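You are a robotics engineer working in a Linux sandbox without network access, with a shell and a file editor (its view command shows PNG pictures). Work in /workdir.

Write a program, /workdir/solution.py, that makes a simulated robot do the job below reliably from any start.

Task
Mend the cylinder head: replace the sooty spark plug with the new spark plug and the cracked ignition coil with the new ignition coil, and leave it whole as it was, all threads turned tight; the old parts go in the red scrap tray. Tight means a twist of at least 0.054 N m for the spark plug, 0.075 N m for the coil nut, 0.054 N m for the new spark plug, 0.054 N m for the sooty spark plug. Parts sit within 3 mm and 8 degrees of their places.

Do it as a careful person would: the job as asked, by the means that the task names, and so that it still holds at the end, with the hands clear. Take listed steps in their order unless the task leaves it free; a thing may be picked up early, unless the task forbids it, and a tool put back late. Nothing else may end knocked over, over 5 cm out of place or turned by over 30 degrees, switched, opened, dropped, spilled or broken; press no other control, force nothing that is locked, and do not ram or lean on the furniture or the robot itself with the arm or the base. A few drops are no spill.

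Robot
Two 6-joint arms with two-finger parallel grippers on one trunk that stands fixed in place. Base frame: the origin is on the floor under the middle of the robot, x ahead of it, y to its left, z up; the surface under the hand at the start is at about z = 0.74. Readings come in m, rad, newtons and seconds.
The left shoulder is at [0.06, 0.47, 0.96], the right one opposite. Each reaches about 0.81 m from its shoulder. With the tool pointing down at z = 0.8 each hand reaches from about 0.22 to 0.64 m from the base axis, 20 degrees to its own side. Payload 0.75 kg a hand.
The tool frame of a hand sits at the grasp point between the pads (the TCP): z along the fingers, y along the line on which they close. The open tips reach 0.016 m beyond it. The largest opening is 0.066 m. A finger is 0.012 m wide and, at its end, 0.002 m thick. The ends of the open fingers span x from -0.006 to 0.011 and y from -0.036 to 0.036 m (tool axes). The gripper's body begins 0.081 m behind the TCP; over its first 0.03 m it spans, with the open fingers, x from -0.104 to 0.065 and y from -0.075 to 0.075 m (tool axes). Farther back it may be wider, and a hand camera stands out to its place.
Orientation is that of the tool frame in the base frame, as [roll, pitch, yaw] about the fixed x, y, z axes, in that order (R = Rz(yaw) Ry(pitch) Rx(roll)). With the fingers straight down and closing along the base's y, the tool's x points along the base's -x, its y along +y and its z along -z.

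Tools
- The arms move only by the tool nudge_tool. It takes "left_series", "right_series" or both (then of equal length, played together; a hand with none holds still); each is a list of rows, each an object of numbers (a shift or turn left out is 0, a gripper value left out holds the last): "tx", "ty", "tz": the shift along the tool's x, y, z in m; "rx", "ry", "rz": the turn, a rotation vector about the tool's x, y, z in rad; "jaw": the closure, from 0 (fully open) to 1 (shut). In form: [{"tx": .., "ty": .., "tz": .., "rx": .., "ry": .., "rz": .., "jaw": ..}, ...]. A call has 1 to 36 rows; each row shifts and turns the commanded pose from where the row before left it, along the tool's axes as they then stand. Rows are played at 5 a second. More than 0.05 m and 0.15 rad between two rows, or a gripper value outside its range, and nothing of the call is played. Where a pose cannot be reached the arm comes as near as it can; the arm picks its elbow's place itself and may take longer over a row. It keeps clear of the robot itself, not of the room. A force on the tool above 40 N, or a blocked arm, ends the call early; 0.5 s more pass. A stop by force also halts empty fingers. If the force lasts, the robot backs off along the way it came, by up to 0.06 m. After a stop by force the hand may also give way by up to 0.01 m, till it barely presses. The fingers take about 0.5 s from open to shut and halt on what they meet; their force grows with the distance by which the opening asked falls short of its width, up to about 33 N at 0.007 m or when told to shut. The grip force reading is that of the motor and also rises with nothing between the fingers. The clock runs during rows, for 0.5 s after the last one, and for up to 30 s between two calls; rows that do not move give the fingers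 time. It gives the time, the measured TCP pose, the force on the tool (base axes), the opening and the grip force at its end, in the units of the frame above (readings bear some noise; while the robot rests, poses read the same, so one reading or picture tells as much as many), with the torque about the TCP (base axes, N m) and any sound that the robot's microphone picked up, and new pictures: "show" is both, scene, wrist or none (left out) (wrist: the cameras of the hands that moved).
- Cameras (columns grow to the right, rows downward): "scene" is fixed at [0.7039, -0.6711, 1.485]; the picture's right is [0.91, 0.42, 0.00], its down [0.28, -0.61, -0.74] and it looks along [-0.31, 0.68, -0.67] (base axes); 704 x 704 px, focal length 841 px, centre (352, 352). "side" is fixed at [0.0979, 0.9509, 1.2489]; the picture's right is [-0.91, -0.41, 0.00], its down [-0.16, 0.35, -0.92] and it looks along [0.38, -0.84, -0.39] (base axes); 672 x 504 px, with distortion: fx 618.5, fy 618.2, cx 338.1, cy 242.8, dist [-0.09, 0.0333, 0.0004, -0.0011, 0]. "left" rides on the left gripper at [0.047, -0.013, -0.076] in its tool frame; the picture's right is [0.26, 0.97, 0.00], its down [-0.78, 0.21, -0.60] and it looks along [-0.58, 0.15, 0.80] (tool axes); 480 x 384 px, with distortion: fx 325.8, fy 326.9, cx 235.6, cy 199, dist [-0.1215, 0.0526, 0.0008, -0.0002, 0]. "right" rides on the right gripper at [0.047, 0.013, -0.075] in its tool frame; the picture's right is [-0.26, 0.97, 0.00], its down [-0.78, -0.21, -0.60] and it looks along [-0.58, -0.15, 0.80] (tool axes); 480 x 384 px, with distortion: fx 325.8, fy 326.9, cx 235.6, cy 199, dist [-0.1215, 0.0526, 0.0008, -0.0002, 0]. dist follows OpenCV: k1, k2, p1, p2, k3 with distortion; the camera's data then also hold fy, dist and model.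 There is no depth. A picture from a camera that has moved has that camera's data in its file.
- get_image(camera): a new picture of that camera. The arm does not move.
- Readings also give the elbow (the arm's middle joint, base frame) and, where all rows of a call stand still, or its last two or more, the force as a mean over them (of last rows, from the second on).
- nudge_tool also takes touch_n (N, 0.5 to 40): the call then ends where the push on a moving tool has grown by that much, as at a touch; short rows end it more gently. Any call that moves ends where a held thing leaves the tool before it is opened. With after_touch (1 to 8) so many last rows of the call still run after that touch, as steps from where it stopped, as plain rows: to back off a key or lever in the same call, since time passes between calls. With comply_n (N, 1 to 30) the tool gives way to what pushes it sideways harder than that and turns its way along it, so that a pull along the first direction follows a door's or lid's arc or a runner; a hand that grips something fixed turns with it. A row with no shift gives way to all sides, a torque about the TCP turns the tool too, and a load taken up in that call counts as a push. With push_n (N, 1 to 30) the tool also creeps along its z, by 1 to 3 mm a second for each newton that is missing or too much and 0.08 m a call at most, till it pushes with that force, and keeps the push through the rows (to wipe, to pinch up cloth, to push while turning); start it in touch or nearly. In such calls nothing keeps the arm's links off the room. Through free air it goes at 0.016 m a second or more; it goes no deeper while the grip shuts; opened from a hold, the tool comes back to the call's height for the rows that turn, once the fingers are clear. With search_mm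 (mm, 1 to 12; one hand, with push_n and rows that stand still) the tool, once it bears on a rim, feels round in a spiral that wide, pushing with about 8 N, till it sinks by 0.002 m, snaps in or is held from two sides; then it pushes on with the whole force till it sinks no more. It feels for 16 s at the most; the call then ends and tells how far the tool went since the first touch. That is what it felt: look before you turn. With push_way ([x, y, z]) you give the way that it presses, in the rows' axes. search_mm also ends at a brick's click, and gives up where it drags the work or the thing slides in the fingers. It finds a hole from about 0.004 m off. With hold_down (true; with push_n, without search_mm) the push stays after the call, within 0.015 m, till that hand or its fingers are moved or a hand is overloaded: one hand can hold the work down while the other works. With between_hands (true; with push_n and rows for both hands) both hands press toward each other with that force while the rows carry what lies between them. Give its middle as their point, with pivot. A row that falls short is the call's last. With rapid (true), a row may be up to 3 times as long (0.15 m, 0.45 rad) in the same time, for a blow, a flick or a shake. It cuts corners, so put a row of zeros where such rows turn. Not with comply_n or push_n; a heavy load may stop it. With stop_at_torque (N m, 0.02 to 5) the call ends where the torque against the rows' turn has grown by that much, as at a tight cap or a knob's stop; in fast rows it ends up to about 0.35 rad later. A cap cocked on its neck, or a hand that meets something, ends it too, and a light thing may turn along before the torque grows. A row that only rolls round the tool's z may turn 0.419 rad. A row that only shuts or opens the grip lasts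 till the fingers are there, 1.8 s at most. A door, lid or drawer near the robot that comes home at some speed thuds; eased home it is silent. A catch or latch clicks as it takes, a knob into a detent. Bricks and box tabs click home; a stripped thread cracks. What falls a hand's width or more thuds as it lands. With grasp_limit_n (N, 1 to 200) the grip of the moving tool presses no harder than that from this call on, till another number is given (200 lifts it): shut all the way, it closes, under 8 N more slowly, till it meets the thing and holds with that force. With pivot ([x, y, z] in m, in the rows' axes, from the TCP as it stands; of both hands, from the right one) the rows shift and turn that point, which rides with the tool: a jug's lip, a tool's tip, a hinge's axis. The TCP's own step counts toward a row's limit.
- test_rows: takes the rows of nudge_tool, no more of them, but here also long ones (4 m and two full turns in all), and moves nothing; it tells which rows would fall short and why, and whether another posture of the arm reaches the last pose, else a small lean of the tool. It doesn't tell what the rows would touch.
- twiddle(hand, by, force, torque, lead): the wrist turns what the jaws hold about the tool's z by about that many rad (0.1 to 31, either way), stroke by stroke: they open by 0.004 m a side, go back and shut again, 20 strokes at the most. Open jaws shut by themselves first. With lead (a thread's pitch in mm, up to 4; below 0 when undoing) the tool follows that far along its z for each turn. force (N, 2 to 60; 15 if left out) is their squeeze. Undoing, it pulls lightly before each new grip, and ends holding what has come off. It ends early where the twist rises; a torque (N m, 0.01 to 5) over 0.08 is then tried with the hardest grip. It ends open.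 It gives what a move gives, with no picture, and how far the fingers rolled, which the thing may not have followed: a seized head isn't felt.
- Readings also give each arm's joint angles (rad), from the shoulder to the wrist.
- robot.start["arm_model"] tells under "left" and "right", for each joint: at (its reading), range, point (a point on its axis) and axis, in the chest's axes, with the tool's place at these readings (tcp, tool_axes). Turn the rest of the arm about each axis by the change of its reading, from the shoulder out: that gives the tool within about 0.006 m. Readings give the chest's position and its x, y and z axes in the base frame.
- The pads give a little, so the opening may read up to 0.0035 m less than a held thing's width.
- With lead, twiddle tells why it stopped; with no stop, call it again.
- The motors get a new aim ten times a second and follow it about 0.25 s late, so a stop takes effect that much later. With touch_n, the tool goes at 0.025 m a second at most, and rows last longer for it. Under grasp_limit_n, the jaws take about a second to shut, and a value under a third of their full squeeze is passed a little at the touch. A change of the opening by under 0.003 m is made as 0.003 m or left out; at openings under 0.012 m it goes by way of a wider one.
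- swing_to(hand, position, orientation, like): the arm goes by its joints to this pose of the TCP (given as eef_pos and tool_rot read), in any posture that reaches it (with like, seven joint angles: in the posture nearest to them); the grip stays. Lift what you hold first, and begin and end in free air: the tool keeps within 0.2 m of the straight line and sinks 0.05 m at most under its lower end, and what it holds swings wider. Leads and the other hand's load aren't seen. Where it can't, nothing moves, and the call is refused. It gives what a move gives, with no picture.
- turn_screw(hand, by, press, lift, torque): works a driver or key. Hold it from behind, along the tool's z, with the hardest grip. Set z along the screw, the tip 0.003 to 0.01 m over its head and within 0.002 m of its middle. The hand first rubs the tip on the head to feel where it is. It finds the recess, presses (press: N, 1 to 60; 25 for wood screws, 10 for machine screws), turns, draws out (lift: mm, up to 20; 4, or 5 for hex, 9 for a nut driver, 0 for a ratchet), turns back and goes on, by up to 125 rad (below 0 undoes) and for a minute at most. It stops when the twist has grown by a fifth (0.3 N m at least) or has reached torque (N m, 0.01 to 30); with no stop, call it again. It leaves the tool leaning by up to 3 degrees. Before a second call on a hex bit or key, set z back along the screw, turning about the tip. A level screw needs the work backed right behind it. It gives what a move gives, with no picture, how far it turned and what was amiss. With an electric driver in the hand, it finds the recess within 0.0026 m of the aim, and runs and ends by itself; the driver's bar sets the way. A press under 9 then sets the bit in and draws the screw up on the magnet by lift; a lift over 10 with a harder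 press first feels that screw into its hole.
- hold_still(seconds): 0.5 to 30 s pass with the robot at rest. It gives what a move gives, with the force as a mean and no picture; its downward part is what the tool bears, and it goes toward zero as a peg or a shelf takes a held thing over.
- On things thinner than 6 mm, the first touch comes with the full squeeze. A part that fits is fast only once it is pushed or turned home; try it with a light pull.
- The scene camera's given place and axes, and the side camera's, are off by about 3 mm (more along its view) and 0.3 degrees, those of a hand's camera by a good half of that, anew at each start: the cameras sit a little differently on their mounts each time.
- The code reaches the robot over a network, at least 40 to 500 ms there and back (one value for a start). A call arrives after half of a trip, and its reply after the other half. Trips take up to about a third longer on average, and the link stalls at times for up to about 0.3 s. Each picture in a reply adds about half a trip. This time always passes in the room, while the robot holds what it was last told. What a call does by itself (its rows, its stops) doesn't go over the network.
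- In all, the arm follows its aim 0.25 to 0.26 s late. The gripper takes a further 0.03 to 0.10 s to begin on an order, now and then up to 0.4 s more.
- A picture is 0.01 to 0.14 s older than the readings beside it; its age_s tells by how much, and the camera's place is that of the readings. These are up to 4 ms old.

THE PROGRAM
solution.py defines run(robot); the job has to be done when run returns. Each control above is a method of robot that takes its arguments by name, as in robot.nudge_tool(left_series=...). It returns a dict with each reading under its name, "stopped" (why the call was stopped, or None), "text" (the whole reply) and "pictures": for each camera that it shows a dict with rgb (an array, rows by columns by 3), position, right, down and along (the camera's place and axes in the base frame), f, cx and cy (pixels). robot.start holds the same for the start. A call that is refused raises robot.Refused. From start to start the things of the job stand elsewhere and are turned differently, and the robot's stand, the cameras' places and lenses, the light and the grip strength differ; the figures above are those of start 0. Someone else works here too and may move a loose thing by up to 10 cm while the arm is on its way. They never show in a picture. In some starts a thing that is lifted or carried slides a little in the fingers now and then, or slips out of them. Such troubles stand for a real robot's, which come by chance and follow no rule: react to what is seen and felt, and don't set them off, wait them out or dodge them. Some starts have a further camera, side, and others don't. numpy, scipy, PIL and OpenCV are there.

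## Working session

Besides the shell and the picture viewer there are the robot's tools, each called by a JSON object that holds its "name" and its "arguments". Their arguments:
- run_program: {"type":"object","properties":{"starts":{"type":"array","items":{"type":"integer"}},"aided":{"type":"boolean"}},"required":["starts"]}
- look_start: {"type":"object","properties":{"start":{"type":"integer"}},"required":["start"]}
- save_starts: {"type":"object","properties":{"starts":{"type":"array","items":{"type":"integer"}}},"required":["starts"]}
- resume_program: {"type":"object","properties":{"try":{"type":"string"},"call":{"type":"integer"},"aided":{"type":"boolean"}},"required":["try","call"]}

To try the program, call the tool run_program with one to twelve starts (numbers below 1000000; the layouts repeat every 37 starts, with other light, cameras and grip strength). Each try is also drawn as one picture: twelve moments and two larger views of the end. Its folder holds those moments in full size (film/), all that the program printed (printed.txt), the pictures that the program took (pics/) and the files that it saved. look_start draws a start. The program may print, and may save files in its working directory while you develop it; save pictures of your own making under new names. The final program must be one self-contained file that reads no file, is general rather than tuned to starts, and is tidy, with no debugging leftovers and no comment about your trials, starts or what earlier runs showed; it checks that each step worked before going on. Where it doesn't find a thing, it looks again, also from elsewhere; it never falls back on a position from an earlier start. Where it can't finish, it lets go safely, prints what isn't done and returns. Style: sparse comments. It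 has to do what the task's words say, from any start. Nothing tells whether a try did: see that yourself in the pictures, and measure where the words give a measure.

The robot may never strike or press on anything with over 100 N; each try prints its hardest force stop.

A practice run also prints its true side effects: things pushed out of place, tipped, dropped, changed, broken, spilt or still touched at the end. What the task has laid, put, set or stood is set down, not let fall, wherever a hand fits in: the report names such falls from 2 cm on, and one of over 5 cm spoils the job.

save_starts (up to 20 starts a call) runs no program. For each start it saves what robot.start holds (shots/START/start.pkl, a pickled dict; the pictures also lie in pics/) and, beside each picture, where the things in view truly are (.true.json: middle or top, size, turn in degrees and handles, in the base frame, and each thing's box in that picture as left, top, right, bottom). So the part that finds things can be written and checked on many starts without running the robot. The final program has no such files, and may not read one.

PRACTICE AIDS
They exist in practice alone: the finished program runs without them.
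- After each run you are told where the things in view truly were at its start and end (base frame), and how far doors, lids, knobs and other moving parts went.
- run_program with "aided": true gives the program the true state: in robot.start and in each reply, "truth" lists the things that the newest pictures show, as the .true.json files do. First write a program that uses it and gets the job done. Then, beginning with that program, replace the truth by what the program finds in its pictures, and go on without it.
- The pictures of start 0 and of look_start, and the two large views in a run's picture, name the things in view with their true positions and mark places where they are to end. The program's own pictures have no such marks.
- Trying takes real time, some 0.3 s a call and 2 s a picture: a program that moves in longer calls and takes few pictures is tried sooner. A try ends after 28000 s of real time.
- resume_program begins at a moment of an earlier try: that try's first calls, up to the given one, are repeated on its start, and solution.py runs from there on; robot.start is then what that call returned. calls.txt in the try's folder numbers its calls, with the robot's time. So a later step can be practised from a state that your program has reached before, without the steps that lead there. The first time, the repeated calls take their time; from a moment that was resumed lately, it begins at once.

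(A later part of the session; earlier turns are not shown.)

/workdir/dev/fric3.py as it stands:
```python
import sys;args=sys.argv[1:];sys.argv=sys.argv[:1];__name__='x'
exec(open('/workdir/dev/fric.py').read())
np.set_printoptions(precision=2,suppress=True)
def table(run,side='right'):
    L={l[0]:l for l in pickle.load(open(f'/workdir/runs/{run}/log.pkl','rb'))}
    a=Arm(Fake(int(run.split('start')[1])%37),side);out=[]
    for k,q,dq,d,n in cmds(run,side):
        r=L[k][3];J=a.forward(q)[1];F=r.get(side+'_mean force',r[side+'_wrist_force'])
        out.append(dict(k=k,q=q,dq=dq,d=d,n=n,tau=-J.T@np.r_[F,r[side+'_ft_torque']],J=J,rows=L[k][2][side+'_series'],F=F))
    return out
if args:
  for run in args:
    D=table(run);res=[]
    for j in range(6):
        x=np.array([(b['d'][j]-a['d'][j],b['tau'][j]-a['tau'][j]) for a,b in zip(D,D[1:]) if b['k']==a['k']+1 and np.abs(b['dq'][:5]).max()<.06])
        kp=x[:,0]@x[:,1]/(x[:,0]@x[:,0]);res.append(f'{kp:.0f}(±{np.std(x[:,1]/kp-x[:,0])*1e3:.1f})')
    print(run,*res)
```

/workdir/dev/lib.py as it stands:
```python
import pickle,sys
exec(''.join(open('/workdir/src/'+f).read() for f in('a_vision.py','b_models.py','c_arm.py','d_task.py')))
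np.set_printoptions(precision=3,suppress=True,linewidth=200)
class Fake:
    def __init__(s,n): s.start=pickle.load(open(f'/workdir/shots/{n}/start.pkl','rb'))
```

```bash
cd /workdir; grep -v "^    at\|^    fit" runs/012_start1/trace.txt | cut -c1-190 | sed -n 1,330p | awk 'NR<=60 || NR>150' | cut -c1-170
```

```text
CH<22,82,74 y-90 t0> NSP<54,-178,41 y-124 t0> NIC<13,-230,38 y-124 t0> CN<-31,-22,146 y-90 t0> SSP<0,0,94 y-90 t0> CIC<-5,-3,131 y-90 t0> RST<-43,362,15 y-90 t0> SB<34,-2
#1 3s L find_head  11r g65.9 F[ 0 -1 -1] T0.04 head pan, tilt: [0.024, 0.775]
#2 5s R find_head  8r g65.9 F[3 1 2] T-0.01 head pan, tilt: [0.024, 0.775]
#3 6s R find_head  1r g65.9 F[2 0 0] T0.02 head pan, tilt: [0.024, 0.775]
#4 8s R find_head  1r g24.4 F[2 2 1] T-0.01 head pan, tilt: [0.024, 0.775]
#5 9s R find_head  1r g45.5 F[1 0 0] T-0.02 head pan, tilt: [0.024, 0.775]
#6 10s R find_head  1r g65.9 F[3 1 0] T-0.01 head pan, tilt: [0.024, 0.775]
#7 13s R find_head  10r g65.9 F[-2 -3 -2] T0.01 head pan, tilt: [0.024, 0.775]
#8 17s R survey_head  9r g65.9 F[0 1 1] T0.0 head pan, tilt: [0.024, 0.775]
#9 23s R survey_head  24r g65.9 F[ 4  2 -1] T0.0 head pan, tilt: [0.024, 0.775]
#10 26s R survey_head  12r g65.9 F[-2 -3  0] T-0.01 head pan, tilt: [0.024, 0.775]
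#11 30s R find_block  8r g65.9 F[2 2 0] T0.0 head pan, tilt: [0.024, 0.775]
    footprint [  30. -204.    0.] -35 1.24
#12 33s L ready_left  1r g65.9 F[0 0 0] T0.02 head pan, tilt: [0.024, 0.775]
#13 34s L ready_left  1r g24.4 F[1 0 1] T0.03 head pan, tilt: [0.024, 0.775]
#14 36s L ready_left  1r g45.1 F[ 1 -1  0] T-0.01 head pan, tilt: [0.024, 0.775]
#15 37s L ready_left  1r g65.9 F[0 0 0] T-0.01 head pan, tilt: [0.024, 0.775]
#16 40s L ready_left  10r g65.9 F[-2  2 -1] T0.02 head pan, tilt: [0.024, 0.775]
#17 43s L ready_left  9r g65.9 F[-2  2 -1] T-0.03 head pan, tilt: [0.024, 0.775]
#18 46s L find_tray  8r g65.9 F[ 2 -2  1] T0.01 head pan, tilt: [0.024, 0.775]
    footprint [-41.7 363.5   0. ] 0 1.14
CHECKPOINT a 18
#19 50s R reach_for  10r g20.4 F[0 0 2] T0.0 head pan, tilt: [0.024, 0.775]
#20 51s R reach_for  2r g20.4 F[-1 -1 -1] T-0.01 head pan, tilt: [0.024, 0.775]
#21 52s R reach_for  2r g20.4 F[0 0 0] T-0.02 head pan, tilt: [0.024, 0.775]
    trim miss [-1.1  0.1 17.9] 0.7
#22 54s R reach_for  3r g20.4 F[0 0 1] T0.0 head pan, tilt: [0.024, 0.775]
#23 55s R reach_for  3r g20.4 F[0 1 1] T-0.02 head pan, tilt: [0.024, 0.775]
#24 56s R reach_for  2r g20.4 F[0 0 0] T-0.01 head pan, tilt: [0.024, 0.775]
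#25 57s R reach_for  2r g20.4 F[0 1 0] T-0.02 head pan, tilt: [0.024, 0.775]
#26 58s R reach_for  2r g20.4 F[-1 -1  0] T0.0 head pan, tilt: [0.024, 0.775]
    trim miss [ 0.2 -0.6 -1.5] 0.2
#27 60s R undo_nut  5r g11.8 F[-1 -2  5] T-0.05 z160.0 r-0.22 head pan, tilt: [0.024, 0.775] CN<-31,-22,146 y-62 t0>
#28 73s R strokes  36r g14.8 F[ 0 -1  4] T0.0 z158.4 r-0.22 head pan, tilt: [0.024, 0.775] CN<-31,-22,147 y130 t0>
#29 74s R undo_nut  1r g18.9 F[-2 -2  0] T0.0 head pan, tilt: [0.024, 0.775]
#30 75s R undo_nut  2r g18.9 F[ 1  1 -2] T-0.02 head pan, tilt: [0.024, 0.775]
    trim miss [ 0.6  0.4 -1.9] 0.3
#31 88s R strokes  36r g12.2 F[0 0 0] T-0.05 z163.1 r-0.21 head pan, tilt: [0.024, 0.775] CN<-31,-22,148 y-4 t0>
#32 89s R undo_nut  1r g19.2 F[2 2 0] T-0.02 head pan, tilt: [0.024, 0.775] CN<-31,-22,148 y-3 t0>
#33 90s R undo_nut  2r g19.2 F[ 3  2 -1] T0.01 head pan, tilt: [0.024, 0.775]
    trim miss [-0.1 -0.6 -0.2] 0.3
#34 102s R strokes  36r g6.3 F[-6 -7  6] T-0.01 z164.2 r-0.21 head pan, tilt: [0.024, 0.775] CN<-31,-22,149 y-93 t0>
#35 104s R undo_nut  1r g19.2 F[1 0 1] T0.02 head pan, tilt: [0.024, 0.775]
#36 106s R undo_nut  2r g19.2 F[-2 -2  0] T-0.01 head pan, tilt: [0.024, 0.775]
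#37 106s R undo_nut  2r g19.2 F[-1 -2  0] T-0.04 head pan, tilt: [0.024, 0.775]
#38 108s R undo_nut  2r g19.2 F[-2 -2  0] T0.0 head pan, tilt: [0.024, 0.775]
#39 109s R undo_nut  2r g19.2 F[-2 -1  0] T-0.01 head pan, tilt: [0.024, 0.775]
    trim miss [ 0.6 -1.  -1. ] 0.4
#40 121s R strokes  36r g13.7 F[-2  0  2] T-0.03 z163.8 r-0.20 head pan, tilt: [0.024, 0.775] CN<-31,-22,149 y89 t0>
#41 122s R undo_nut  1r g18.9 F[ 0 -2  0] T-0.02 head pan, tilt: [0.024, 0.775] CN<-31,-22,149 y90 t0>
#42 123s R undo_nut  2r g18.9 F[4 4 0] T-0.03 head pan, tilt: [0.024, 0.775]
#43 124s R undo_nut  2r g18.9 F[ 0  0 -1] T-0.02 head pan, tilt: [0.024, 0.775]
#44 126s R undo_nut  2r g18.9 F[ 0  1 -1] T0.0 head pan, tilt: [0.024, 0.775]
#45 127s R undo_nut  2r g18.9 F[1 2 0] T-0.01 head pan, tilt: [0.024, 0.775]
    trim miss [ 0.1  1.  -1.7] 0.3
#46 139s R strokes  36r g13.7 F[2 1 1] T0.01 z165.2 r-0.21 head pan, tilt: [0.024, 0.775] CN<-31,-22,150 y-25 t0>
#47 140s R undo_nut  1r g13.7 F[2 3 0] T-0.02 head pan, tilt: [0.024, 0.775]
#48 142s R lifts  4r g11.8 F[  1   0 -13] T0.01 head pan, tilt: [0.024, 0.775] CN<-31,-22,150 y-2 t0>
#49 142s R lifts  1r g11.8 F[ 1 -1  0] T0.01 head pan, tilt: [0.024, 0.775]
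#50 144s R undo_nut  1r g18.9 F[0 1 0] T0.0 head pan, tilt: [0.024, 0.775]
#128 331s R undo_plug  1r g8.9 F[1 0 0] T-0.01 head pan, tilt: [0.024, 0.775]
#129 333s R lifts  4r g8.9 F[  4   4 -18] T0.04 head pan, tilt: [0.024, 0.775]
#130 334s R lifts  1r g8.9 F[ 1  1 -6] T0.0 head pan, tilt: [0.024, 0.775]
#131 336s R undo_plug  1r g18.1 F[1 2 0] T-0.01 head pan, tilt: [0.024, 0.775]
#132 337s R undo_plug  2r g18.1 F[ 2  1 -1] T0.0 head pan, tilt: [0.024, 0.775]
#133 344s R strokes  28r g8.9 F[-1  0  3] T-0.02 z128.0 r-2.62 head pan, tilt: [0.024, 0.775] SSP<0,0,100 y111 t0>
#134 344s R undo_plug  1r g8.9 F[-2 -1  1] T-0.04 head pan, tilt: [0.024, 0.775]
#135 346s R lifts  4r g8.9 F[  4   3 -17] T0.0 head pan, tilt: [0.024, 0.775] SSP<0,0,100 y114 t0>
#136 347s R lifts  1r g8.9 F[2 2 0] T0.02 head pan, tilt: [0.024, 0.775]
#137 348s R undo_plug  1r g18.1 F[0 0 0] T0.0 head pan, tilt: [0.024, 0.775]
#138 349s R undo_plug  2r g18.1 F[ 0 -1  0] T-0.01 head pan, tilt: [0.024, 0.775]
#139 356s R strokes  28r g8.5 F[-1 -1  0] T0.0 z130.8 r-2.61 head pan, tilt: [0.024, 0.775] SSP<-1,0,101 y50 t3>
#140 357s R undo_plug  1r g8.5 F[-1 -2  1] T-0.02 head pan, tilt: [0.024, 0.775]
#141 358s R lifts  4r g8.5 F[ 1  1 -4] T-0.04 head pan, tilt: [0.024, 0.775] SSP<-2,-1,105 y50 t3>
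#142 360s R undo_plug  4r g8.5 F[ 0  0 -3] T0.02 head pan, tilt: [0.024, 0.775] SSP<-2,-1,130 y50 t3>
#143 361s R undo_plug  2r g8.5 F[ 1  1 -2] T-0.01 head pan, tilt: [0.024, 0.775] SSP<-2,0,160 y50 t3>
#144 363s R undo_plug  7r g8.5 F[ 2  3 -1] T0.0 z192.7 r-0.00 head pan, tilt: [0.024, 0.775] SSP<5,4,163 y-100 t3>
CHECKPOINT f 144
#145 366s R hand_over  11r g8.5 F[3 3 0] T0.04 head pan, tilt: [0.024, 0.775] SSP<-82,-1,221 y-145 t3>
#146 369s R hand_over  11r g8.5 F[0 1 1] T0.07 head pan, tilt: [0.024, 0.775] SSP<-85,132,236 y-151 t45>
#147 373s L hand_over  13r g65.9 F[-2  2  0] T-0.08 head pan, tilt: [0.024, 0.775] SSP<-85,132,234 y-151 t45>
#148 375s L hand_over  4r g65.9 F[-1  2  0] T-0.08 head pan, tilt: [0.024, 0.775]
#149 376s L hand_over  3r g65.9 F[-2  2  0] T-0.04 head pan, tilt: [0.024, 0.775]
#150 378s L hand_over  1r g13.3 F[0 2 1] T0.06 head pan, tilt: [0.024, 0.775] SSP<-85,132,233 y-154 t44>
#151 379s R hand_over  1r g26.3 F[ 0 -1  0] T0.06 head pan, tilt: [0.024, 0.775] SSP<-88,131,233 y-155 t44>
#152 380s R hand_over  4r g26.3 F[2 3 0] T-0.06 head pan, tilt: [0.024, 0.775] SSP<-88,131,234 y-155 t44>
#153 383s R hand_over  10r g65.9 F[-1 -3 -1] T-0.01 head pan, tilt: [0.024, 0.775] SSP<-87,130,234 y-155 t44>
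#154 386s L discard  11r g12.9 F[ 1  0 -1] T0.02 head pan, tilt: [0.024, 0.775] SSP<-82,406,212 y-138 t89>
    footprint [-46.2 362.6   0. ] 0 0.70
#155 389s L discard  9r g12.9 F[0 0 2] T0.03 head pan, tilt: [0.024, 0.775] SSP<-46,325,25 y-139 t89>
#156 391s L discard  6r touch=4 g12.9 F[2 1 0] T0.0 head pan, tilt: [0.024, 0.775] stopped in row 5 (left hand): the force on the tool changed by as much as was asked; th
#157 392s L discard  1r g32.9 F[ 1 -1 -1] T-0.01 head pan, tilt: [0.024, 0.775] SSP<-49,324,11 y-142 t93>
#158 395s L discard  11r g32.9 F[ 0 -1 -2] T-0.03 head pan, tilt: [0.024, 0.775]
CHECKPOINT g 158
#159 397s R   6r g65.9 F[-2 -2  0] T0.0 head pan, tilt: [0.024, 0.775]
#160 401s R   12r g65.9 F[-4 -2  0] T0.01 head pan, tilt: [0.024, 0.775]
#161 404s R fetch_spare  11r g65.9 F[0 0 2] T0.03 head pan, tilt: [0.024, 0.775]
#162 406s R reach_for  5r g34.0 F[2 0 2] T0.04 head pan, tilt: [0.024, 0.775]
    trim miss [-0.7  1.  28.2] 0.6
#163 408s R reach_for  4r g34.0 F[0 0 1] T0.02 head pan, tilt: [0.024, 0.775]
#164 409s R reach_for  2r g34.0 F[ 0 -1  2] T0.04 head pan, tilt: [0.024, 0.775]
#165 410s R reach_for  2r g34.0 F[1 0 0] T0.0 head pan, tilt: [0.024, 0.775]
#166 412s R reach_for  2r g34.0 F[0 0 1] T-0.02 head pan, tilt: [0.024, 0.775]
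    trim miss [ 0.2 -0.  -0.3] 0.1
#167 413s R fetch_spare  1r g8.9 F[1 0 2] T-0.02 head pan, tilt: [0.024, 0.775]
#168 415s R fetch_spare  7r g8.9 F[ 0 -1 -3] T0.03 head pan, tilt: [0.024, 0.775] NSP<54,-178,80 y-124 t0> NIC<12,-230,38 y-124 t0> SB<34,-208,14 y-124 t0>
#169 420s R   19r g8.9 F[0 0 1] T0.0 head pan, tilt: [0.024, 0.775] NSP<3,1,123 y-79 t1>
in hand [ 0.1  0.2 64.6] [ 0.  -0.2]
#170 422s R   3r g8.9 F[0 1 1] T-0.02 head pan, tilt: [0.024, 0.775] NSP<0,0,112 y-79 t0>
#171 423s R   4r g8.9 F[0 0 1] T0.0 head pan, tilt: [0.024, 0.775] NSP<0,-1,108 y-79 t0>
#172 425s R   2r g8.9 F[2 0 1] T-0.01 head pan, tilt: [0.024, 0.775] NSP<-1,0,106 y-78 t0>
#173 426s R   2r g8.9 F[1 1 1] T-0.03 head pan, tilt: [0.024, 0.775] NSP<-1,0,106 y-79 t0>
#174 427s R   2r g8.9 F[-1  0  1] T0.0 head pan, tilt: [0.024, 0.775] NSP<0,-1,105 y-79 t0>
    trim miss [-0.1 -0.8 -3.1] 0.4
CHECKPOINT plugover 174
#175 429s R   8r touch=5 g8.9 F[-2 -1  2] T-0.01 head pan, tilt: [0.024, 0.775] stopped in row 7 (right hand): the force on the tool changed by as much as was asked; the 
plug at [ 0.6  0.4 64.5]
#176 431s R   3r g8.9 F[-2 -1 12] T-0.01 head pan, tilt: [0.024, 0.775]
#177 433s R   7r g8.9 F[-2 -3  9] T0.01 z129.7 r2.61 head pan, tilt: [0.024, 0.775] NSP<0,0,100 y131 t0>
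plug at [ 0.6 -0.5 64.1]
#178 435s R lifts  4r g8.9 F[  5   5 -19] T0.03 head pan, tilt: [0.024, 0.775] NSP<0,0,100 y130 t0>
#179 436s R lifts  1r g8.9 F[ 2  1 -1] T0.01 head pan, tilt: [0.024, 0.775]
#180 437s R   1r g18.1 F[1 2 0] T-0.01 head pan, tilt: [0.024, 0.775]
#181 438s R   2r g18.1 F[-2 -2  2] T-0.01 head pan, tilt: [0.024, 0.775]
#182 445s R strokes  28r stop_=0.08 g8.9 F[0 0 1] T-0.01 z127.3 r2.62 head pan, tilt: [0.024, 0.775] NSP<0,0,99 y-167 t0>
lag 0.047059027189097165
#183 446s R   1r g17.8 F[0 0 0] T-0.01 head pan, tilt: [0.024, 0.775] NSP<0,0,99 y-168 t0>
#184 447s R   2r g17.8 F[ 3  4 -1] T0.01 head pan, tilt: [0.024, 0.775]
#185 454s R strokes  28r stop_=0.08 g8.9 F[ 3  3 -6] T0.01 z125.3 r2.61 head pan, tilt: [0.024, 0.775] NSP<0,0,98 y-106 t0>
lag 0.015923102569348487
#186 456s R   1r g18.1 F[3 1 0] T0.0 head pan, tilt: [0.024, 0.775] NSP<0,0,98 y-107 t0>
#187 457s R   2r g18.1 F[ 1  0 -1] T0.03 head pan, tilt: [0.024, 0.775]
#188 464s R strokes  28r stop_=0.08 g8.9 F[ 1  0 -5] T0.01 z128.7 r2.62 head pan, tilt: [0.024, 0.775] NSP<0,0,97 y-45 t0>
lag 0.05330226427106365
#189 465s R   1r g17.8 F[ 0  0 -2] T0.0 head pan, tilt: [0.024, 0.775]
#190 466s R   2r g17.8 F[0 1 2] T0.07 head pan, tilt: [0.024, 0.775]
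#191 473s R strokes  28r stop_=0.08 g8.9 F[1 1 1] T0.0 z122.2 r2.61 head pan, tilt: [0.024, 0.775] NSP<0,0,96 y16 t0>
lag 0.04694608129554423
#192 474s R   1r g17.8 F[0 0 1] T0.0 head pan, tilt: [0.024, 0.775]
#193 475s R   2r g17.8 F[ 2  1 -2] T0.0 head pan, tilt: [0.024, 0.775]
#194 482s R strokes  28r stop_=0.08 g8.9 F[2 2 0] T0.01 z124.5 r2.62 head pan, tilt: [0.024, 0.775] NSP<0,0,95 y77 t0>
lag 0.023764514777195874
#195 483s R   1r g18.1 F[ 0  0 -2] T0.01 head pan, tilt: [0.024, 0.775]
#196 484s R   2r g18.1 F[ 1  1 -2] T0.02 head pan, tilt: [0.024, 0.775]
#197 491s R strokes  28r stop_=0.08 g8.9 F[ 1  1 -1] T0.1 z125.0 r2.61 head pan, tilt: [0.024, 0.775] NSP<0,0,94 y-79 t0>
lag 0.10202521450648616
#198 492s R   1r g18.1 F[ 2  2 -1] T-0.01 head pan, tilt: [0.024, 0.775]
#199 493s R   2r g18.1 F[-3 -3  0] T-0.01 head pan, tilt: [0.024, 0.775]
#200 501s R strokes  28r stop_=0.08 g8.9 F[ 0 -1  1] T0.1 z122.2 r2.61 head pan, tilt: [0.024, 0.775]
lag 0.09751318747326598
#201 502s R   1r g18.1 F[1 1 0] T0.01 head pan, tilt: [0.024, 0.775]
#202 503s R   2r g18.1 F[ 2  2 -1] T0.0 head pan, tilt: [0.024, 0.775]
#203 511s R strokes  28r stop_=0.08 g7.4 F[10 12 -7] T0.12 z123.8 r2.60 head pan, tilt: [0.024, 0.775]
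lag 0.13213241226186723
#204 512s R   1r g18.5 F[ 0 -1 -2] T0.02 head pan, tilt: [0.024, 0.775]
#205 513s R   2r g18.5 F[-2 -2  0] T-0.01 head pan, tilt: [0.024, 0.775]
#206 520s R strokes  28r stop_=0.08 g8.9 F[-1 -1  0] T0.13 z121.7 r2.60 head pan, tilt: [0.024, 0.775]
lag 0.12140955475277959
#207 521s R   1r g18.1 F[-1  0  0] T0.01 head pan, tilt: [0.024, 0.775]
#208 522s R   2r g18.1 F[2 3 0] T-0.04 head pan, tilt: [0.024, 0.775]
#209 530s R strokes  28r stop_=0.08 g6.3 F[12 12 -9] T0.07 z124.0 r2.61 head pan, tilt: [0.024, 0.775]
lag 0.09800161610818094
#210 532s R   1r g18.1 F[1 3 0] T0.02 head pan, tilt: [0.024, 0.775]
#211 533s R   2r g17.8 F[ 5  3 -1] T-0.02 head pan, tilt: [0.024, 0.775]
#212 534s R strokes  28r stop_=0.08 g15.9 F[1 1 0] T-0.02 z124.9 r2.55 head pan, tilt: [0.024, 0.775] stopped in row 3 (right hand): the torque grew by the amount asked; 
#213 535s R   3r g15.9 F[0 1 0] T-0.03 z124.2 r2.57 head pan, tilt: [0.024, 0.775]
lag -0.04822810703389159
#214 537s R   3r g15.9 F[ 0 -1  1] T-0.01 z124.1 r2.59 head pan, tilt: [0.024, 0.775]
lag -0.038921647297984995
#215 538s R   3r g15.9 F[0 0 1] T-0.01 z124.2 r2.62 head pan, tilt: [0.024, 0.775]
lag -0.0480078816186075
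#216 539s R   3r g15.9 F[1 1 1] T0.01 z124.1 r2.64 head pan, tilt: [0.024, 0.775]
lag -0.06560471787498438
#217 540s R   1r g18.9 F[2 1 1] T0.01 head pan, tilt: [0.024, 0.775]
#218 541s R   3r g18.9 F[ 0  0 -2] T0.01 head pan, tilt: [0.024, 0.775]
#219 544s R   7r g18.9 F[ 2  2 -1] T-0.01 z170.9 r0.01 head pan, tilt: [0.024, 0.775]
CHECKPOINT h 219
#220 547s R fetch_spare  13r g65.9 F[0 1 2] T0.01 head pan, tilt: [0.024, 0.775]
#221 549s R reach_for  5r g54.0 F[0 0 1] T-0.02 head pan, tilt: [0.024, 0.775]
    trim miss [-1.   0.2 27. ] 0.5
#222 551s R reach_for  4r g54.0 F[0 0 2] T-0.03 head pan, tilt: [0.024, 0.775]
#223 552s R reach_for  3r g54.0 F[0 1 0] T-0.01 head pan, tilt: [0.024, 0.775]
#224 553s R reach_for  2r g54.0 F[0 0 1] T0.02 head pan, tilt: [0.024, 0.775]
#225 554s R reach_for  2r g54.0 F[0 1 1] T-0.06 head pan, tilt: [0.024, 0.775]
#226 555s R reach_for  2r g54.0 F[1 0 1] T0.01 head pan, tilt: [0.024, 0.775]
    trim miss [-0.1  1.3 -2.3] 0.7
#227 556s R fetch_spare  1r g29.2 F[0 0 1] T0.01 head pan, tilt: [0.024, 0.775] NIC<12,-229,39 y-124 t1>
#228 559s R fetch_spare  7r g29.2 F[ 0  0 -4] T-0.03 head pan, tilt: [0.024, 0.775] NIC<10,-230,75 y-124 t1> SB<33,-208,14 y-124 t0>
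#229 563s R   17r g29.2 F[0 0 0] T-0.01 head pan, tilt: [0.024, 0.775] NIC<-3,-2,178 y-90 t0>
in hand [ 2.6  0.5 -9. ] [-1.   1.6]
#230 565s R   2r g29.2 F[ 4  3 -2] T0.01 head pan, tilt: [0.024, 0.775] NIC<-5,-3,169 y-90 t0>
#231 566s R   3r g29.2 F[ 3  3 -1] T0.04 head pan, tilt: [0.024, 0.775] NIC<-5,-3,167 y-90 t0>
    trim miss [-0.  -0.1 -0. ] 0.3
CHECKPOINT coilover 231
#232 569s R   8r touch=8 g29.2 F[ 0 -1  1] T0.04 head pan, tilt: [0.024, 0.775] NIC<-4,-2,147 y-90 t0>
#233 571s R   2r g29.2 F[-1 -1 -1] T-0.01 head pan, tilt: [0.024, 0.775] NIC<-5,-2,146 y-90 t0>
#234 572s R   2r g29.2 F[-2 -1 -1] T0.01 head pan, tilt: [0.024, 0.775] NIC<-5,-2,145 y-90 t0>
#235 573s R   2r g29.2 F[-1 -1 -1] T0.01 head pan, tilt: [0.024, 0.775] NIC<-5,-3,145 y-90 t0>
    trim miss [ 0.  -0.3 -0.6] 0.2
#236 575s R   5r g29.2 F[-2 -1  1] T-0.02 head pan, tilt: [0.024, 0.775] NIC<-4,-2,141 y-90 t0>
coil at [  0.5   0.4 174.2]
#237 576s R   5r g29.2 F[-1 -1  0] T0.01 head pan, tilt: [0.024, 0.775] NIC<-4,-2,133 y-90 t0>
coil at [  0.2   0.  165.8]
#238 578s R   4r g29.2 F[-2 -2 11] T-0.01 head pan, tilt: [0.024, 0.775] NIC<-4,-2,132 y-90 t0>
coil at [  0.6   0.1 164.7]
#239 580s R   4r g29.2 F[-5 -4 13] T-0.01 head pan, tilt: [0.024, 0.775] heard: snap NIC<-5,-3,131 y-90 t0>
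coil at [  0.2  -0.1 163.6]
#240 581s R   4r g29.2 F[-8 -9 15] T0.0 head pan, tilt: [0.024, 0.775]
coil at [  0.4   0.1 163.5]
#241 582s R   1r g29.2 F[-2 -2 -1] T0.02 head pan, tilt: [0.024, 0.775]
#242 583s R   1r g46.2 F[-2 -2 -1] T0.02 head pan, tilt: [0.024, 0.775]
#243 585s R   4r g46.2 F[ 0  1 -2] T0.03 head pan, tilt: [0.024, 0.775]
CHECKPOINT i 243
#244 588s R   12r g50.3 F[0 0 1] T0.02 head pan, tilt: [0.024, 0.775]
#245 591s R reach_for  7r g35.2 F[0 0 2] T0.01 head pan, tilt: [0.024, 0.775]
    trim miss [-0.4  1.2 22.7] 0.3
#246 592s R reach_for  3r g35.2 F[0 0 2] T0.04 head pan, tilt: [0.024, 0.775]
#247 594s R reach_for  2r g35.2 F[ 0 -1  2] T-0.02 head pan, tilt: [0.024, 0.775]
#248 595s R reach_for  2r g35.2 F[-1  0  1] T0.01 head pan, tilt: [0.024, 0.775]
#249 596s R reach_for  2r g35.2 F[1 0 1] T-0.04 head pan, tilt: [0.024, 0.775]
#250 597s R reach_for  2r g35.2 F[-1 -1  0] T-0.03 head pan, tilt: [0.024, 0.775]
    trim miss [-1.  -0.6 -1.6] 0.4
#251 598s R   1r g14.8 F[0 0 1] T0.0 head pan, tilt: [0.024, 0.775] CN<-76,-161,5 y109 t1>
#252 599s R   3r g14.8 F[-1  0 -2] T0.06 head pan, tilt: [0.024, 0.775] CN<-77,-164,33 y109 t0>
#253 603s R   15r g14.8 F[0 0 2] T-0.03 head pan, tilt: [0.024, 0.775] CN<-29,-23,171 y144 t1>
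in hand [-1.9  0.1 15.3] [-0.3 -0.5]
#254 606s R   6r g14.8 F[0 0 1] T-0.01 head pan, tilt: [0.024, 0.775] CN<-31,-21,160 y168 t1>
#255 607s R   3r g14.8 F[2 2 0] T0.02 head pan, tilt: [0.024, 0.775] CN<-30,-21,158 y167 t1>
#256 609s R   2r g14.8 F[1 0 0] T-0.02 head pan, tilt: [0.024, 0.775] CN<-31,-23,158 y167 t0>
#257 610s R   2r g14.8 F[0 0 0] T0.01 head pan, tilt: [0.024, 0.775] CN<-32,-22,158 y168 t0>
#258 611s R   2r g14.8 F[1 1 0] T0.0 head pan, tilt: [0.024, 0.775] CN<-30,-22,158 y168 t1>
    trim miss [ 0.1  0.1 -0.6] 0.3
CHECKPOINT nutover 258
#259 613s R   9r touch=5 g12.6 F[ 0  0 -4] T-0.05 head pan, tilt: [0.024, 0.775] stopped in row 4 (right hand): the force on the tool changed by as much as was asked; the
nut at [-31.2 -21.5 150.7]
#260 614s R   3r g12.2 F[ 0 -1  8] T0.06 head pan, tilt: [0.024, 0.775] CN<-31,-22,153 y-177 t1>
#261 615s R   2r g12.2 F[-1  1  7] T0.03 z166.7 r0.60 head pan, tilt: [0.024, 0.775] CN<-31,-22,153 y137 t0>
nut at [-31.6 -22.  150.6]
#262 617s R   1r g19.2 F[-2 -2  0] T-0.03 head pan, tilt: [0.024, 0.775] CN<-31,-22,153 y135 t0>
#263 618s R   2r g19.2 F[-3 -1  0] T0.01 head pan, tilt: [0.024, 0.775]
```

```bash
cd /workdir; grep -v "^    at\|^    fit" runs/012_start1/trace.txt | sed 's/head pan, tilt: \[0.024, 0.775\]//' | sed -n '331,$p' | cut -c1-150; cat runs/013_start8/printed.txt | cut -c1-100 | head -50; tail -5 runs/012_start1/printed.txt
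```

```text
#264 619s R   2r g19.2 F[-1 -2  0] T0.01 
#265 620s R   2r g19.2 F[-2 -2  0] T-0.01 
#266 622s R   2r g19.2 F[-2 -1 -1] T-0.04 
    trim miss [1.  0.8 3.2] 0.4
#267 633s R strokes  36r stop_=0.1 g15.5 F[0 1 0] T0.02 z163.6 r0.60  CN<-31,-22,152 y-88 t0>
#268 635s R   1r g18.5 F[0 0 0] T0.02  CN<-31,-22,152 y-89 t0>
#269 636s R   2r g18.5 F[ 2  4 -1] T-0.05 
    trim miss [-0.4  0.7  2.6] 0.6
#270 648s R strokes  36r stop_=0.1 g14.8 F[ 3  2 -2] T0.0 z164.0 r0.59  CN<-31,-22,151 y36 t0>
#271 649s R   1r g18.9 F[ 2  0 -1] T-0.02 
#272 650s R   2r g18.9 F[-1  0 -1] T-0.03 
    trim miss [-0.4 -0.4  3.4] 0.3
#273 662s R strokes  36r stop_=0.1 g11.8 F[1 1 0] T0.04 z165.6 r0.59  CN<-31,-22,151 y-169 t0>
#274 664s R   1r g18.9 F[0 0 0] T0.0 
#275 665s R   2r g18.9 F[-1 -1  0] T0.0 
    trim miss [0.2 0.5 0.4] 0.1
#276 676s R strokes  36r stop_=0.1 g15.9 F[-1  0  0] T0.03 z159.2 r0.58  CN<-31,-22,150 y17 t0>
#277 678s R   1r g18.9 F[-1 -2  0] T0.0 
#278 679s R   2r g18.9 F[ 2  2 -1] T-0.02 
    trim miss [-0.6  0.4 -1.8] 0.5
#279 691s R strokes  36r stop_=0.1 g14.8 F[2 3 1] T0.03 z159.7 r0.59  CN<-31,-22,149 y165 t0>
#280 692s R   1r g18.9 F[ 0  0 -1] T-0.01 
#281 693s R   2r g18.9 F[ 0  1 -2] T0.03 
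#282 694s R   2r g18.9 F[ 1  0 -1] T0.02 
#283 695s R   2r g18.9 F[-1  0 -2] T0.01 
#284 696s R   2r g18.9 F[ 1  1 -1] T0.03 
    trim miss [-0.2 -0.4  1.6] 0.4
#285 709s R strokes  36r stop_=0.1 g13.7 F[ 1  0 -1] T0.04 z163.7 r0.60  CN<-31,-22,149 y-26 t0>
#286 710s R   1r g18.9 F[1 1 0] T0.02 
#287 711s R   2r g18.9 F[-1  0  1] T0.0 
    trim miss [ 0.   0.3 -2. ] 0.5
#288 723s R strokes  36r stop_=0.1 g14.8 F[ 0 -2  5] T0.03 z158.2 r0.58  CN<-31,-22,148 y127 t0>
#289 724s R   1r g18.9 F[-1 -2  0] T0.05 
#290 725s R   2r g18.9 F[2 2 0] T-0.02 
    trim miss [ 0.4 -0.3 -2.5] 0.5
#291 737s R strokes  36r stop_=0.1 g15.2 F[1 2 0] T0.03 z158.7 r0.59  CN<-31,-22,147 y-90 t0>
#292 739s R   1r g18.9 F[ 0  1 -1] T-0.02  CN<-31,-22,147 y-91 t0>
#293 740s R   2r g18.9 F[ 1  0 -1] T-0.01 
#294 741s R   2r g19.2 F[ 0  1 -2] T-0.01 
#295 742s R   2r g18.9 F[ 0  0 -1] T0.02 
#296 743s R   2r g18.9 F[0 0 0] T0.02 
    trim miss [1.1 0.3 2.2] 0.1
#297 756s R strokes  36r stop_=0.1 g12.2 F[1 0 0] T0.05 z164.0 r0.59  CN<-31,-22,147 y71 t0>
#298 757s R   1r g19.2 F[1 2 0] T-0.01 
#299 758s R   2r g19.2 F[1 0 1] T0.04 
#300 760s R   2r g19.2 F[0 0 0] T0.04 
#301 760s R   2r g19.2 F[0 0 1] T-0.02 
#302 762s R   2r g19.2 F[-1 -1 -1] T-0.02 
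    trim miss [-1.1  0.1 -1.2] 0.4
#303 774s R strokes  36r stop_=0.1 g12.9 F[-8 -5  8] T0.11 z158.5 r0.57  CN<-31,-22,146 y-22 t0>
#304 776s R   1r g18.9 F[-2 -2  0] T0.0 
#305 777s R   3r g19.2 F[-1  0  1] T0.01 z158.3 r0.61 
lag 0.04581252757247611
#306 778s R   3r g19.2 F[-1  0  0] T0.0 z158.3 r0.62 
lag 0.057161147740492295
#307 780s R   3r g19.6 F[-2  0  0] T0.01 z158.2 r0.65 
lag 0.021799042367614183
#308 781s R   1r g19.6 F[-2  0  1] T-0.01 
#309 782s R   4r g18.9 F[-1  0 -3] T-0.04 
down cmd -40.0 [  2.8   3.4 -35.7] [   1    3  114    0 -130]
wait cmd -40.0 [  2.7   2.9 -36.4] [   1    3  116    0 -130]
u cmd -37.5 [  2.5   2.7 -36.6] [   1    3  116    0 -128]
u cmd -35.0 [  1.7   2.2 -36.6] [   1    5  116    0 -123]
u cmd -32.5 [  1.5   2.1 -35.4] [   1    5  113    0 -117]
u cmd -30.0 [  1.3   1.6 -33.1] [   1    5  104    0 -107]
u cmd -27.5 [  1.5   1.6 -30.6] [  1   5  95   0 -98]
u cmd -25.0 [  1.3   1.6 -28.3] [  1   5  88   2 -91]
u cmd -22.5 [  1.6   1.7 -25.2] [  1   5  78   2 -81]
u cmd -20.0 [  1.4   1.6 -22.6] [  1   5  69   2 -72]
u cmd -17.5 [  1.4   1.6 -20.4] [  1   5  60   2 -63]
d cmd -20.0 [  1.7   2.  -20.4] [ -1   5  60   2 -67]
d cmd -22.5 [  2.6   2.9 -20.4] [ -1   5  60   2 -72]
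d cmd -25.0 [  2.6   2.9 -23.4] [ -1   5  71   2 -82]
d cmd -27.5 [  2.9   3.2 -25.4] [ -1   5  76   2 -89]
d cmd -30.0 [  2.3   2.6 -29. ] [ -1   5  88   2 -98]
d cmd -32.5 [  2.6   3.  -30.5] [  -1    5   93    2 -105]
d cmd -35.0 [  2.6   2.9 -34.3] [  -1    7  106    2 -117]
d cmd -37.5 [  2.9   3.5 -35.2] [  -1    7  109    2 -123]
d cmd -40.0 [  3.    3.6 -37.2] [  -1    7  114    2 -130]
up cmd -8.0 [  1.5   1.8 -10. ] [ -1   7  25   2 -32]
wait cmd -8.0 [ 1.7  2.  -9.7] [ -1   7  24   2 -30]
down cmd -40.0 [  2.8   3.2 -39.2] [  -1    7  120    2 -133]
shake cmd -40.0 [  2.4   2.4 -40.8] [  -1    9  125    0 -135]
shake cmd -40.0 [  1.9   2.4 -40.9] [  -1    9  125    4 -131]
up cmd -8.0 [  2.1   1.9 -10.9] [ -1   9  25   2 -32]
shake cmd -8.0 [ 2.1  2.  -8.7] [ -1   9  17   4 -25]
down cmd -40.0 [  2.7   2.2 -40.3] [  -1    9  121    2 -130]
dither cmd -40.0 [  2.    1.9 -42.2] [  -1   10  127    0 -133]
up cmd -8.0 [  1.6   1.3 -11.3] [ -1   9  24   0 -28]
dither cmd -8.0 [ 3.   2.7 -6.9] [ -1  10  10   0 -23]
down cmd -40.0 [  2.5   2.1 -40.6] [  -1   10  121    0 -130]
dither2 cmd -40.0 [  1.7   1.9 -41.5] [  -1   10  125    0 -130]
up cmd -8.0 [  1.9   1.7 -11. ] [ -1  10  22   0 -27]
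dither2 cmd -8.0 [ 2.4  2.1 -9.2] [ -1  10  15   0 -25]
fastdown cmd -40.0 [  3.1   2.8 -39.1] [  -1   10  114    0 -126]
fastup cmd -8.0 [  1.7   1.5 -12.1] [ -1  10  25   0 -28]
slowdown cmd -40.0 [  2.8   2.8 -39.9] [  -1   10  118    0 -128]
slowup cmd -8.0 [  1.9   1.9 -10.8] [ -1  10  20   0 -27]
down cmd -40.0 [  1.6   1.2 -52.6] [   1  -35  245    1 -184]
wait cmd -40.0 [  1.4   1.2 -52.2] [   1  -37  246    1 -186]
u cmd -37.5 [  1.    0.9 -52.2] [   1  -38  246    1 -184]
u cmd -35.0 [  0.2   0.3 -49.3] [   1  -38  238    1 -172]
u cmd -32.5 [  0.1   0.5 -45.9] [   1  -38  227    1 -165]
u cmd -30.0 [  0.1   0.4 -40.9] [   1  -40  212    1 -153]
u cmd -27.5 [  0.    0.6 -36.4] [   1  -40  198    1 -141]
u cmd -25.0 [  0.1   0.5 -31.7] [   1  -40  182    1 -130]
u cmd -22.5 [  0.2   0.5 -27. ] [   1  -40  168    1 -120]
u cmd -20.0 [ -0.1   0.4 -21. ] [   1  -40  147    1 -104]
u cmd -17.5 [ -0.3   0.2 -17.6] [  1 -40 135   1 -94]
```

```bash
cd /workdir; cat dev/fric.py; python3 dev/fric3.py 012_start1 012_start8 012_start10 012_start23; python3 dev/fric4.py 012_start1 012_start8 | head -20; python3 - <<'E'
import pickle
L=pickle.load(open('/workdir/runs/012_start1/log.pkl','rb'))
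for k,n,kw,r in L:
    if k in (175,212,239): print(k,r['text'],'\n',r['stopped'],[x for x in r if x not in('text','pictures')],'\n')
E
```

```text
exec(open('/workdir/dev/lib.py').read())
def cmds(run,side='right'):
    n=int(run.split('start')[1]);L=pickle.load(open(f'/workdir/runs/{run}/log.pkl','rb'))
    a=Arm(Fake(n%37),side);P=None;out=[]
    for k,name,kw,r in L:
        if name!='nudge_tool' or side+'_series' not in kw: continue
        q0=a.q.copy()
        if P is None: P=a.reading.copy()
        for w in kw[side+'_series']:
            t=np.array([w.get(x,0) for x in('tx','ty','tz','rx','ry','rz')]);P=P@frame(t[:3],t[3:])
        a.read(r)
        if r['stopped']: P=a.reading.copy();continue
        qc=a.inverse(P,a.q);out.append((k,a.q.copy(),a.q-q0,qc-a.q,len(kw[side+'_series'])))
    return out
if __name__=='__main__':
    np.set_printoptions(precision=1,suppress=True)
    for run in sys.argv[1:]:
        print(run)
        for k,q,dq,d,n in cmds(run): 
            if np.abs(dq[:5]).max()>1e-4 or n>1: print(k,n,q[1:3].round(2).tolist(),'moved',dq[:5]*1e3,'lead',d[:5]*1e3)
012_start1 27(±11.4) 139(±12.4) 129(±6.5) 6(±23.1) 50(±11.4) 3(±13.2)
012_start8 7(±54.9) 161(±15.8) 180(±6.4) 14(±10.3) 28(±18.2) 1(±28.7)
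012_start10 15(±16.5) 166(±8.2) 100(±6.0) 21(±6.6) 81(±4.1) 1(±52.2)
012_start23 20(±15.7) 167(±11.4) 124(±9.1) 3(±39.5) 63(±9.1) 2(±17.0)
012_start1 26
   1 [13.1 -0.5 -0.3] [-2.4  9.9] [-15.9 -20.2 -20.4 -22.7] 4.2
   2 [-0.7  8.5  1.7] [ 2.9 -2.2] [ 1.2 -3.4 -3.3  4.1] 4.3
   4 [ 0.1 -0.6  2.3] [-2.8 -2.4] [ 3.   6.  -0.1 -5. ] 4.0
012_start8 26
   1 [18.7  4.   5.4] [-2.9  2.5] [-7.4 -0.8 -6.9 -5.3] 5.7
   2 [-2.9  4.1 -1.5] [6.9 4.6] [ -9.3 -18.3  -8.5 -11.6] 4.8
   4 [2.3 3.1 5.1] [-1.5 -3.1] [ 7.1  7.9 -0.5  7. ] 3.5
175 time_s: 429.4
left_eef_pos: [0.2928, 0.2743, 1.003]
left_tool_rot: [-3.098, -0.005, 2.267]
left_wrist_force: [1.5, -0.5, 0.5]
left_ft_torque: [0.03, 0.02, -0.02]
left_finger_gap: 0.0329
left_gripper_force: 0.0
left_joint angles: [0.672, -0.152, 0.0, 1.934, 0.042, 1.374, -0.211]
left_elbow: [0.0708, 0.4609, 1.2659]
right_eef_pos: [0.3835, -0.1398, 0.8702]
right_tool_rot: [3.119, -0.014, -2.368]
right_wrist_force: [-1.6, -1.1, 2.5]
right_ft_torque: [0.05, 0.02, -0.01]
right_finger_gap: 0.0089
right_gripper_force: 33.2
right_joint angles: [0.787, 0.489, 0.0, 1.52, 0.024, 1.148, 0.003]
right_elbow: [0.1969, -0.3332, 1.197]
right joints allow a turn about the tool's z of: [2.967, -2.967]
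chest position: [-0.0, 0.0001, 0.96]
chest axes: [[1.0, 0.0, 0.0001], [0.0, 1.0, 0.0], [-0.0001, 0.0, 1.0]]
head pan, tilt: [0.024, 0.775]
stopped in row 7 (right hand): the force on the tool changed by as much as was asked; the commanded pose now lies on the row's line, as far along as the tool got 
 stopped in row 7 (right hand): the force on the tool changed by as much as was asked; the commanded pose now lies on the row's line, as far along as the tool got ['stopped', 'time_s', 'left_eef_pos', 'left_tool_rot', 'left_wrist_force', 'left_ft_torque', 'left_finger_gap', 'left_gripper_force', 'left_joint angles', 'left_elbow', 'right_eef_pos', 'right_tool_rot', 'right_wrist_force', 'right_ft_torque', 'right_finger_gap', 'right_gripper_force', 'right_joint angles', 'right_elbow', "right joints allow a turn about the tool's z of", 'chest position', 'chest axes', 'head pan, tilt', 'stopped in row 7 (right hand)', 'truth'] 

212 time_s: 534.0
left_eef_pos: [0.2925, 0.2744, 1.003]
left_tool_rot: [-3.096, -0.007, 2.267]
left_wrist_force: [-0.3, -1.0, -0.3]
left_ft_torque: [-0.03, 0.0, -0.01]
left_finger_gap: 0.0329
left_gripper_force: 0.1
left_joint angles: [0.67, -0.152, 0.0, 1.934, 0.044, 1.377, -0.213]
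left_elbow: [0.071, 0.461, 1.266]
right_eef_pos: [0.3808, -0.1454, 0.8649]
right_tool_rot: [-3.098, 0.025, 1.365]
right_wrist_force: [1.3, 1.0, -0.3]
right_ft_torque: [0.08, -0.07, -0.02]
right_finger_gap: 0.0159
right_gripper_force: 0.1
right_joint angles: [0.782, 0.497, 0.0, 1.525, 0.024, 1.164, 2.548]
right_elbow: [0.1989, -0.332, 1.195]
right joints allow a turn about the tool's z of: [0.349, -5.585]
chest position: [0.0001, 0.0001, 0.96]
chest axes: [[1.0, -0.0001, 0.0], [0.0001, 1.0, 0.0], [0.0, 0.0, 1.0]]
head pan, tilt: [0.024, 0.775]
stopped in row 3 (right hand): the torque grew by the amount asked; the commanded pose is now the measured one 
 stopped in row 3 (right hand): the torque grew by the amount asked; the commanded pose is now the measured one ['stopped', 'time_s', 'left_eef_pos', 'left_tool_rot', 'left_wrist_force', 'left_ft_torque', 'left_finger_gap', 'left_gripper_force', 'left_joint angles', 'left_elbow', 'right_eef_pos', 'right_tool_rot', 'right_wrist_force', 'right_ft_torque', 'right_finger_gap', 'right_gripper_force', 'right_joint angles', 'right_elbow', "right joints allow a turn about the tool's z of", 'chest position', 'chest axes', 'head pan, tilt', 'stopped in row 3 (right hand)', 'truth'] 

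239 time_s: 579.7
left_eef_pos: [0.2925, 0.2744, 1.0029]
left_tool_rot: [-3.096, -0.007, 2.267]
left_wrist_force: [0.0, -0.3, 1.2]
left_mean force: [-0.42, -0.09, -0.05]
left_ft_torque: [-0.02, 0.02, -0.01]
left_finger_gap: 0.0329
left_gripper_force: 0.1
left_joint angles: [0.67, -0.152, 0.0, 1.934, 0.044, 1.377, -0.213]
left_elbow: [0.071, 0.461, 1.266]
right_eef_pos: [0.3856, -0.1387, 0.8956]
right_tool_rot: [3.09, 0.005, -2.54]
right_wrist_force: [-4.8, -4.4, 13.4]
right_mean force: [-3.13, -3.93, 14.79]
right_ft_torque: [-0.04, 0.1, -0.01]
right_finger_gap: 0.0292
right_gripper_force: 33.0
right_joint angles: [0.771, 0.443, 0.0, 1.503, 0.054, 1.182, 0.148]
right_elbow: [0.191, -0.343, 1.2052]
right joints allow a turn about the tool's z of: [2.793, -3.142]
chest position: [-0.0002, -0.0, 0.96]
chest axes: [[1.0, 0.0, 0.0003], [0.0, 1.0, 0.0001], [-0.0003, -0.0001, 1.0]]
head pan, tilt: [0.024, 0.775]
heard: snap 
 None ['stopped', 'time_s', 'left_eef_pos', 'left_tool_rot', 'left_wrist_force', 'left_mean force', 'left_ft_torque', 'left_finger_gap', 'left_gripper_force', 'left_joint angles', 'left_elbow', 'right_eef_pos', 'right_tool_rot', 'right_wrist_force', 'right_mean force', 'right_ft_torque', 'right_finger_gap', 'right_gripper_force', 'right_joint angles', 'right_elbow', "right joints allow a turn about the tool's z of", 'chest position', 'chest axes', 'head pan, tilt', 'heard', 'truth'] 
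```

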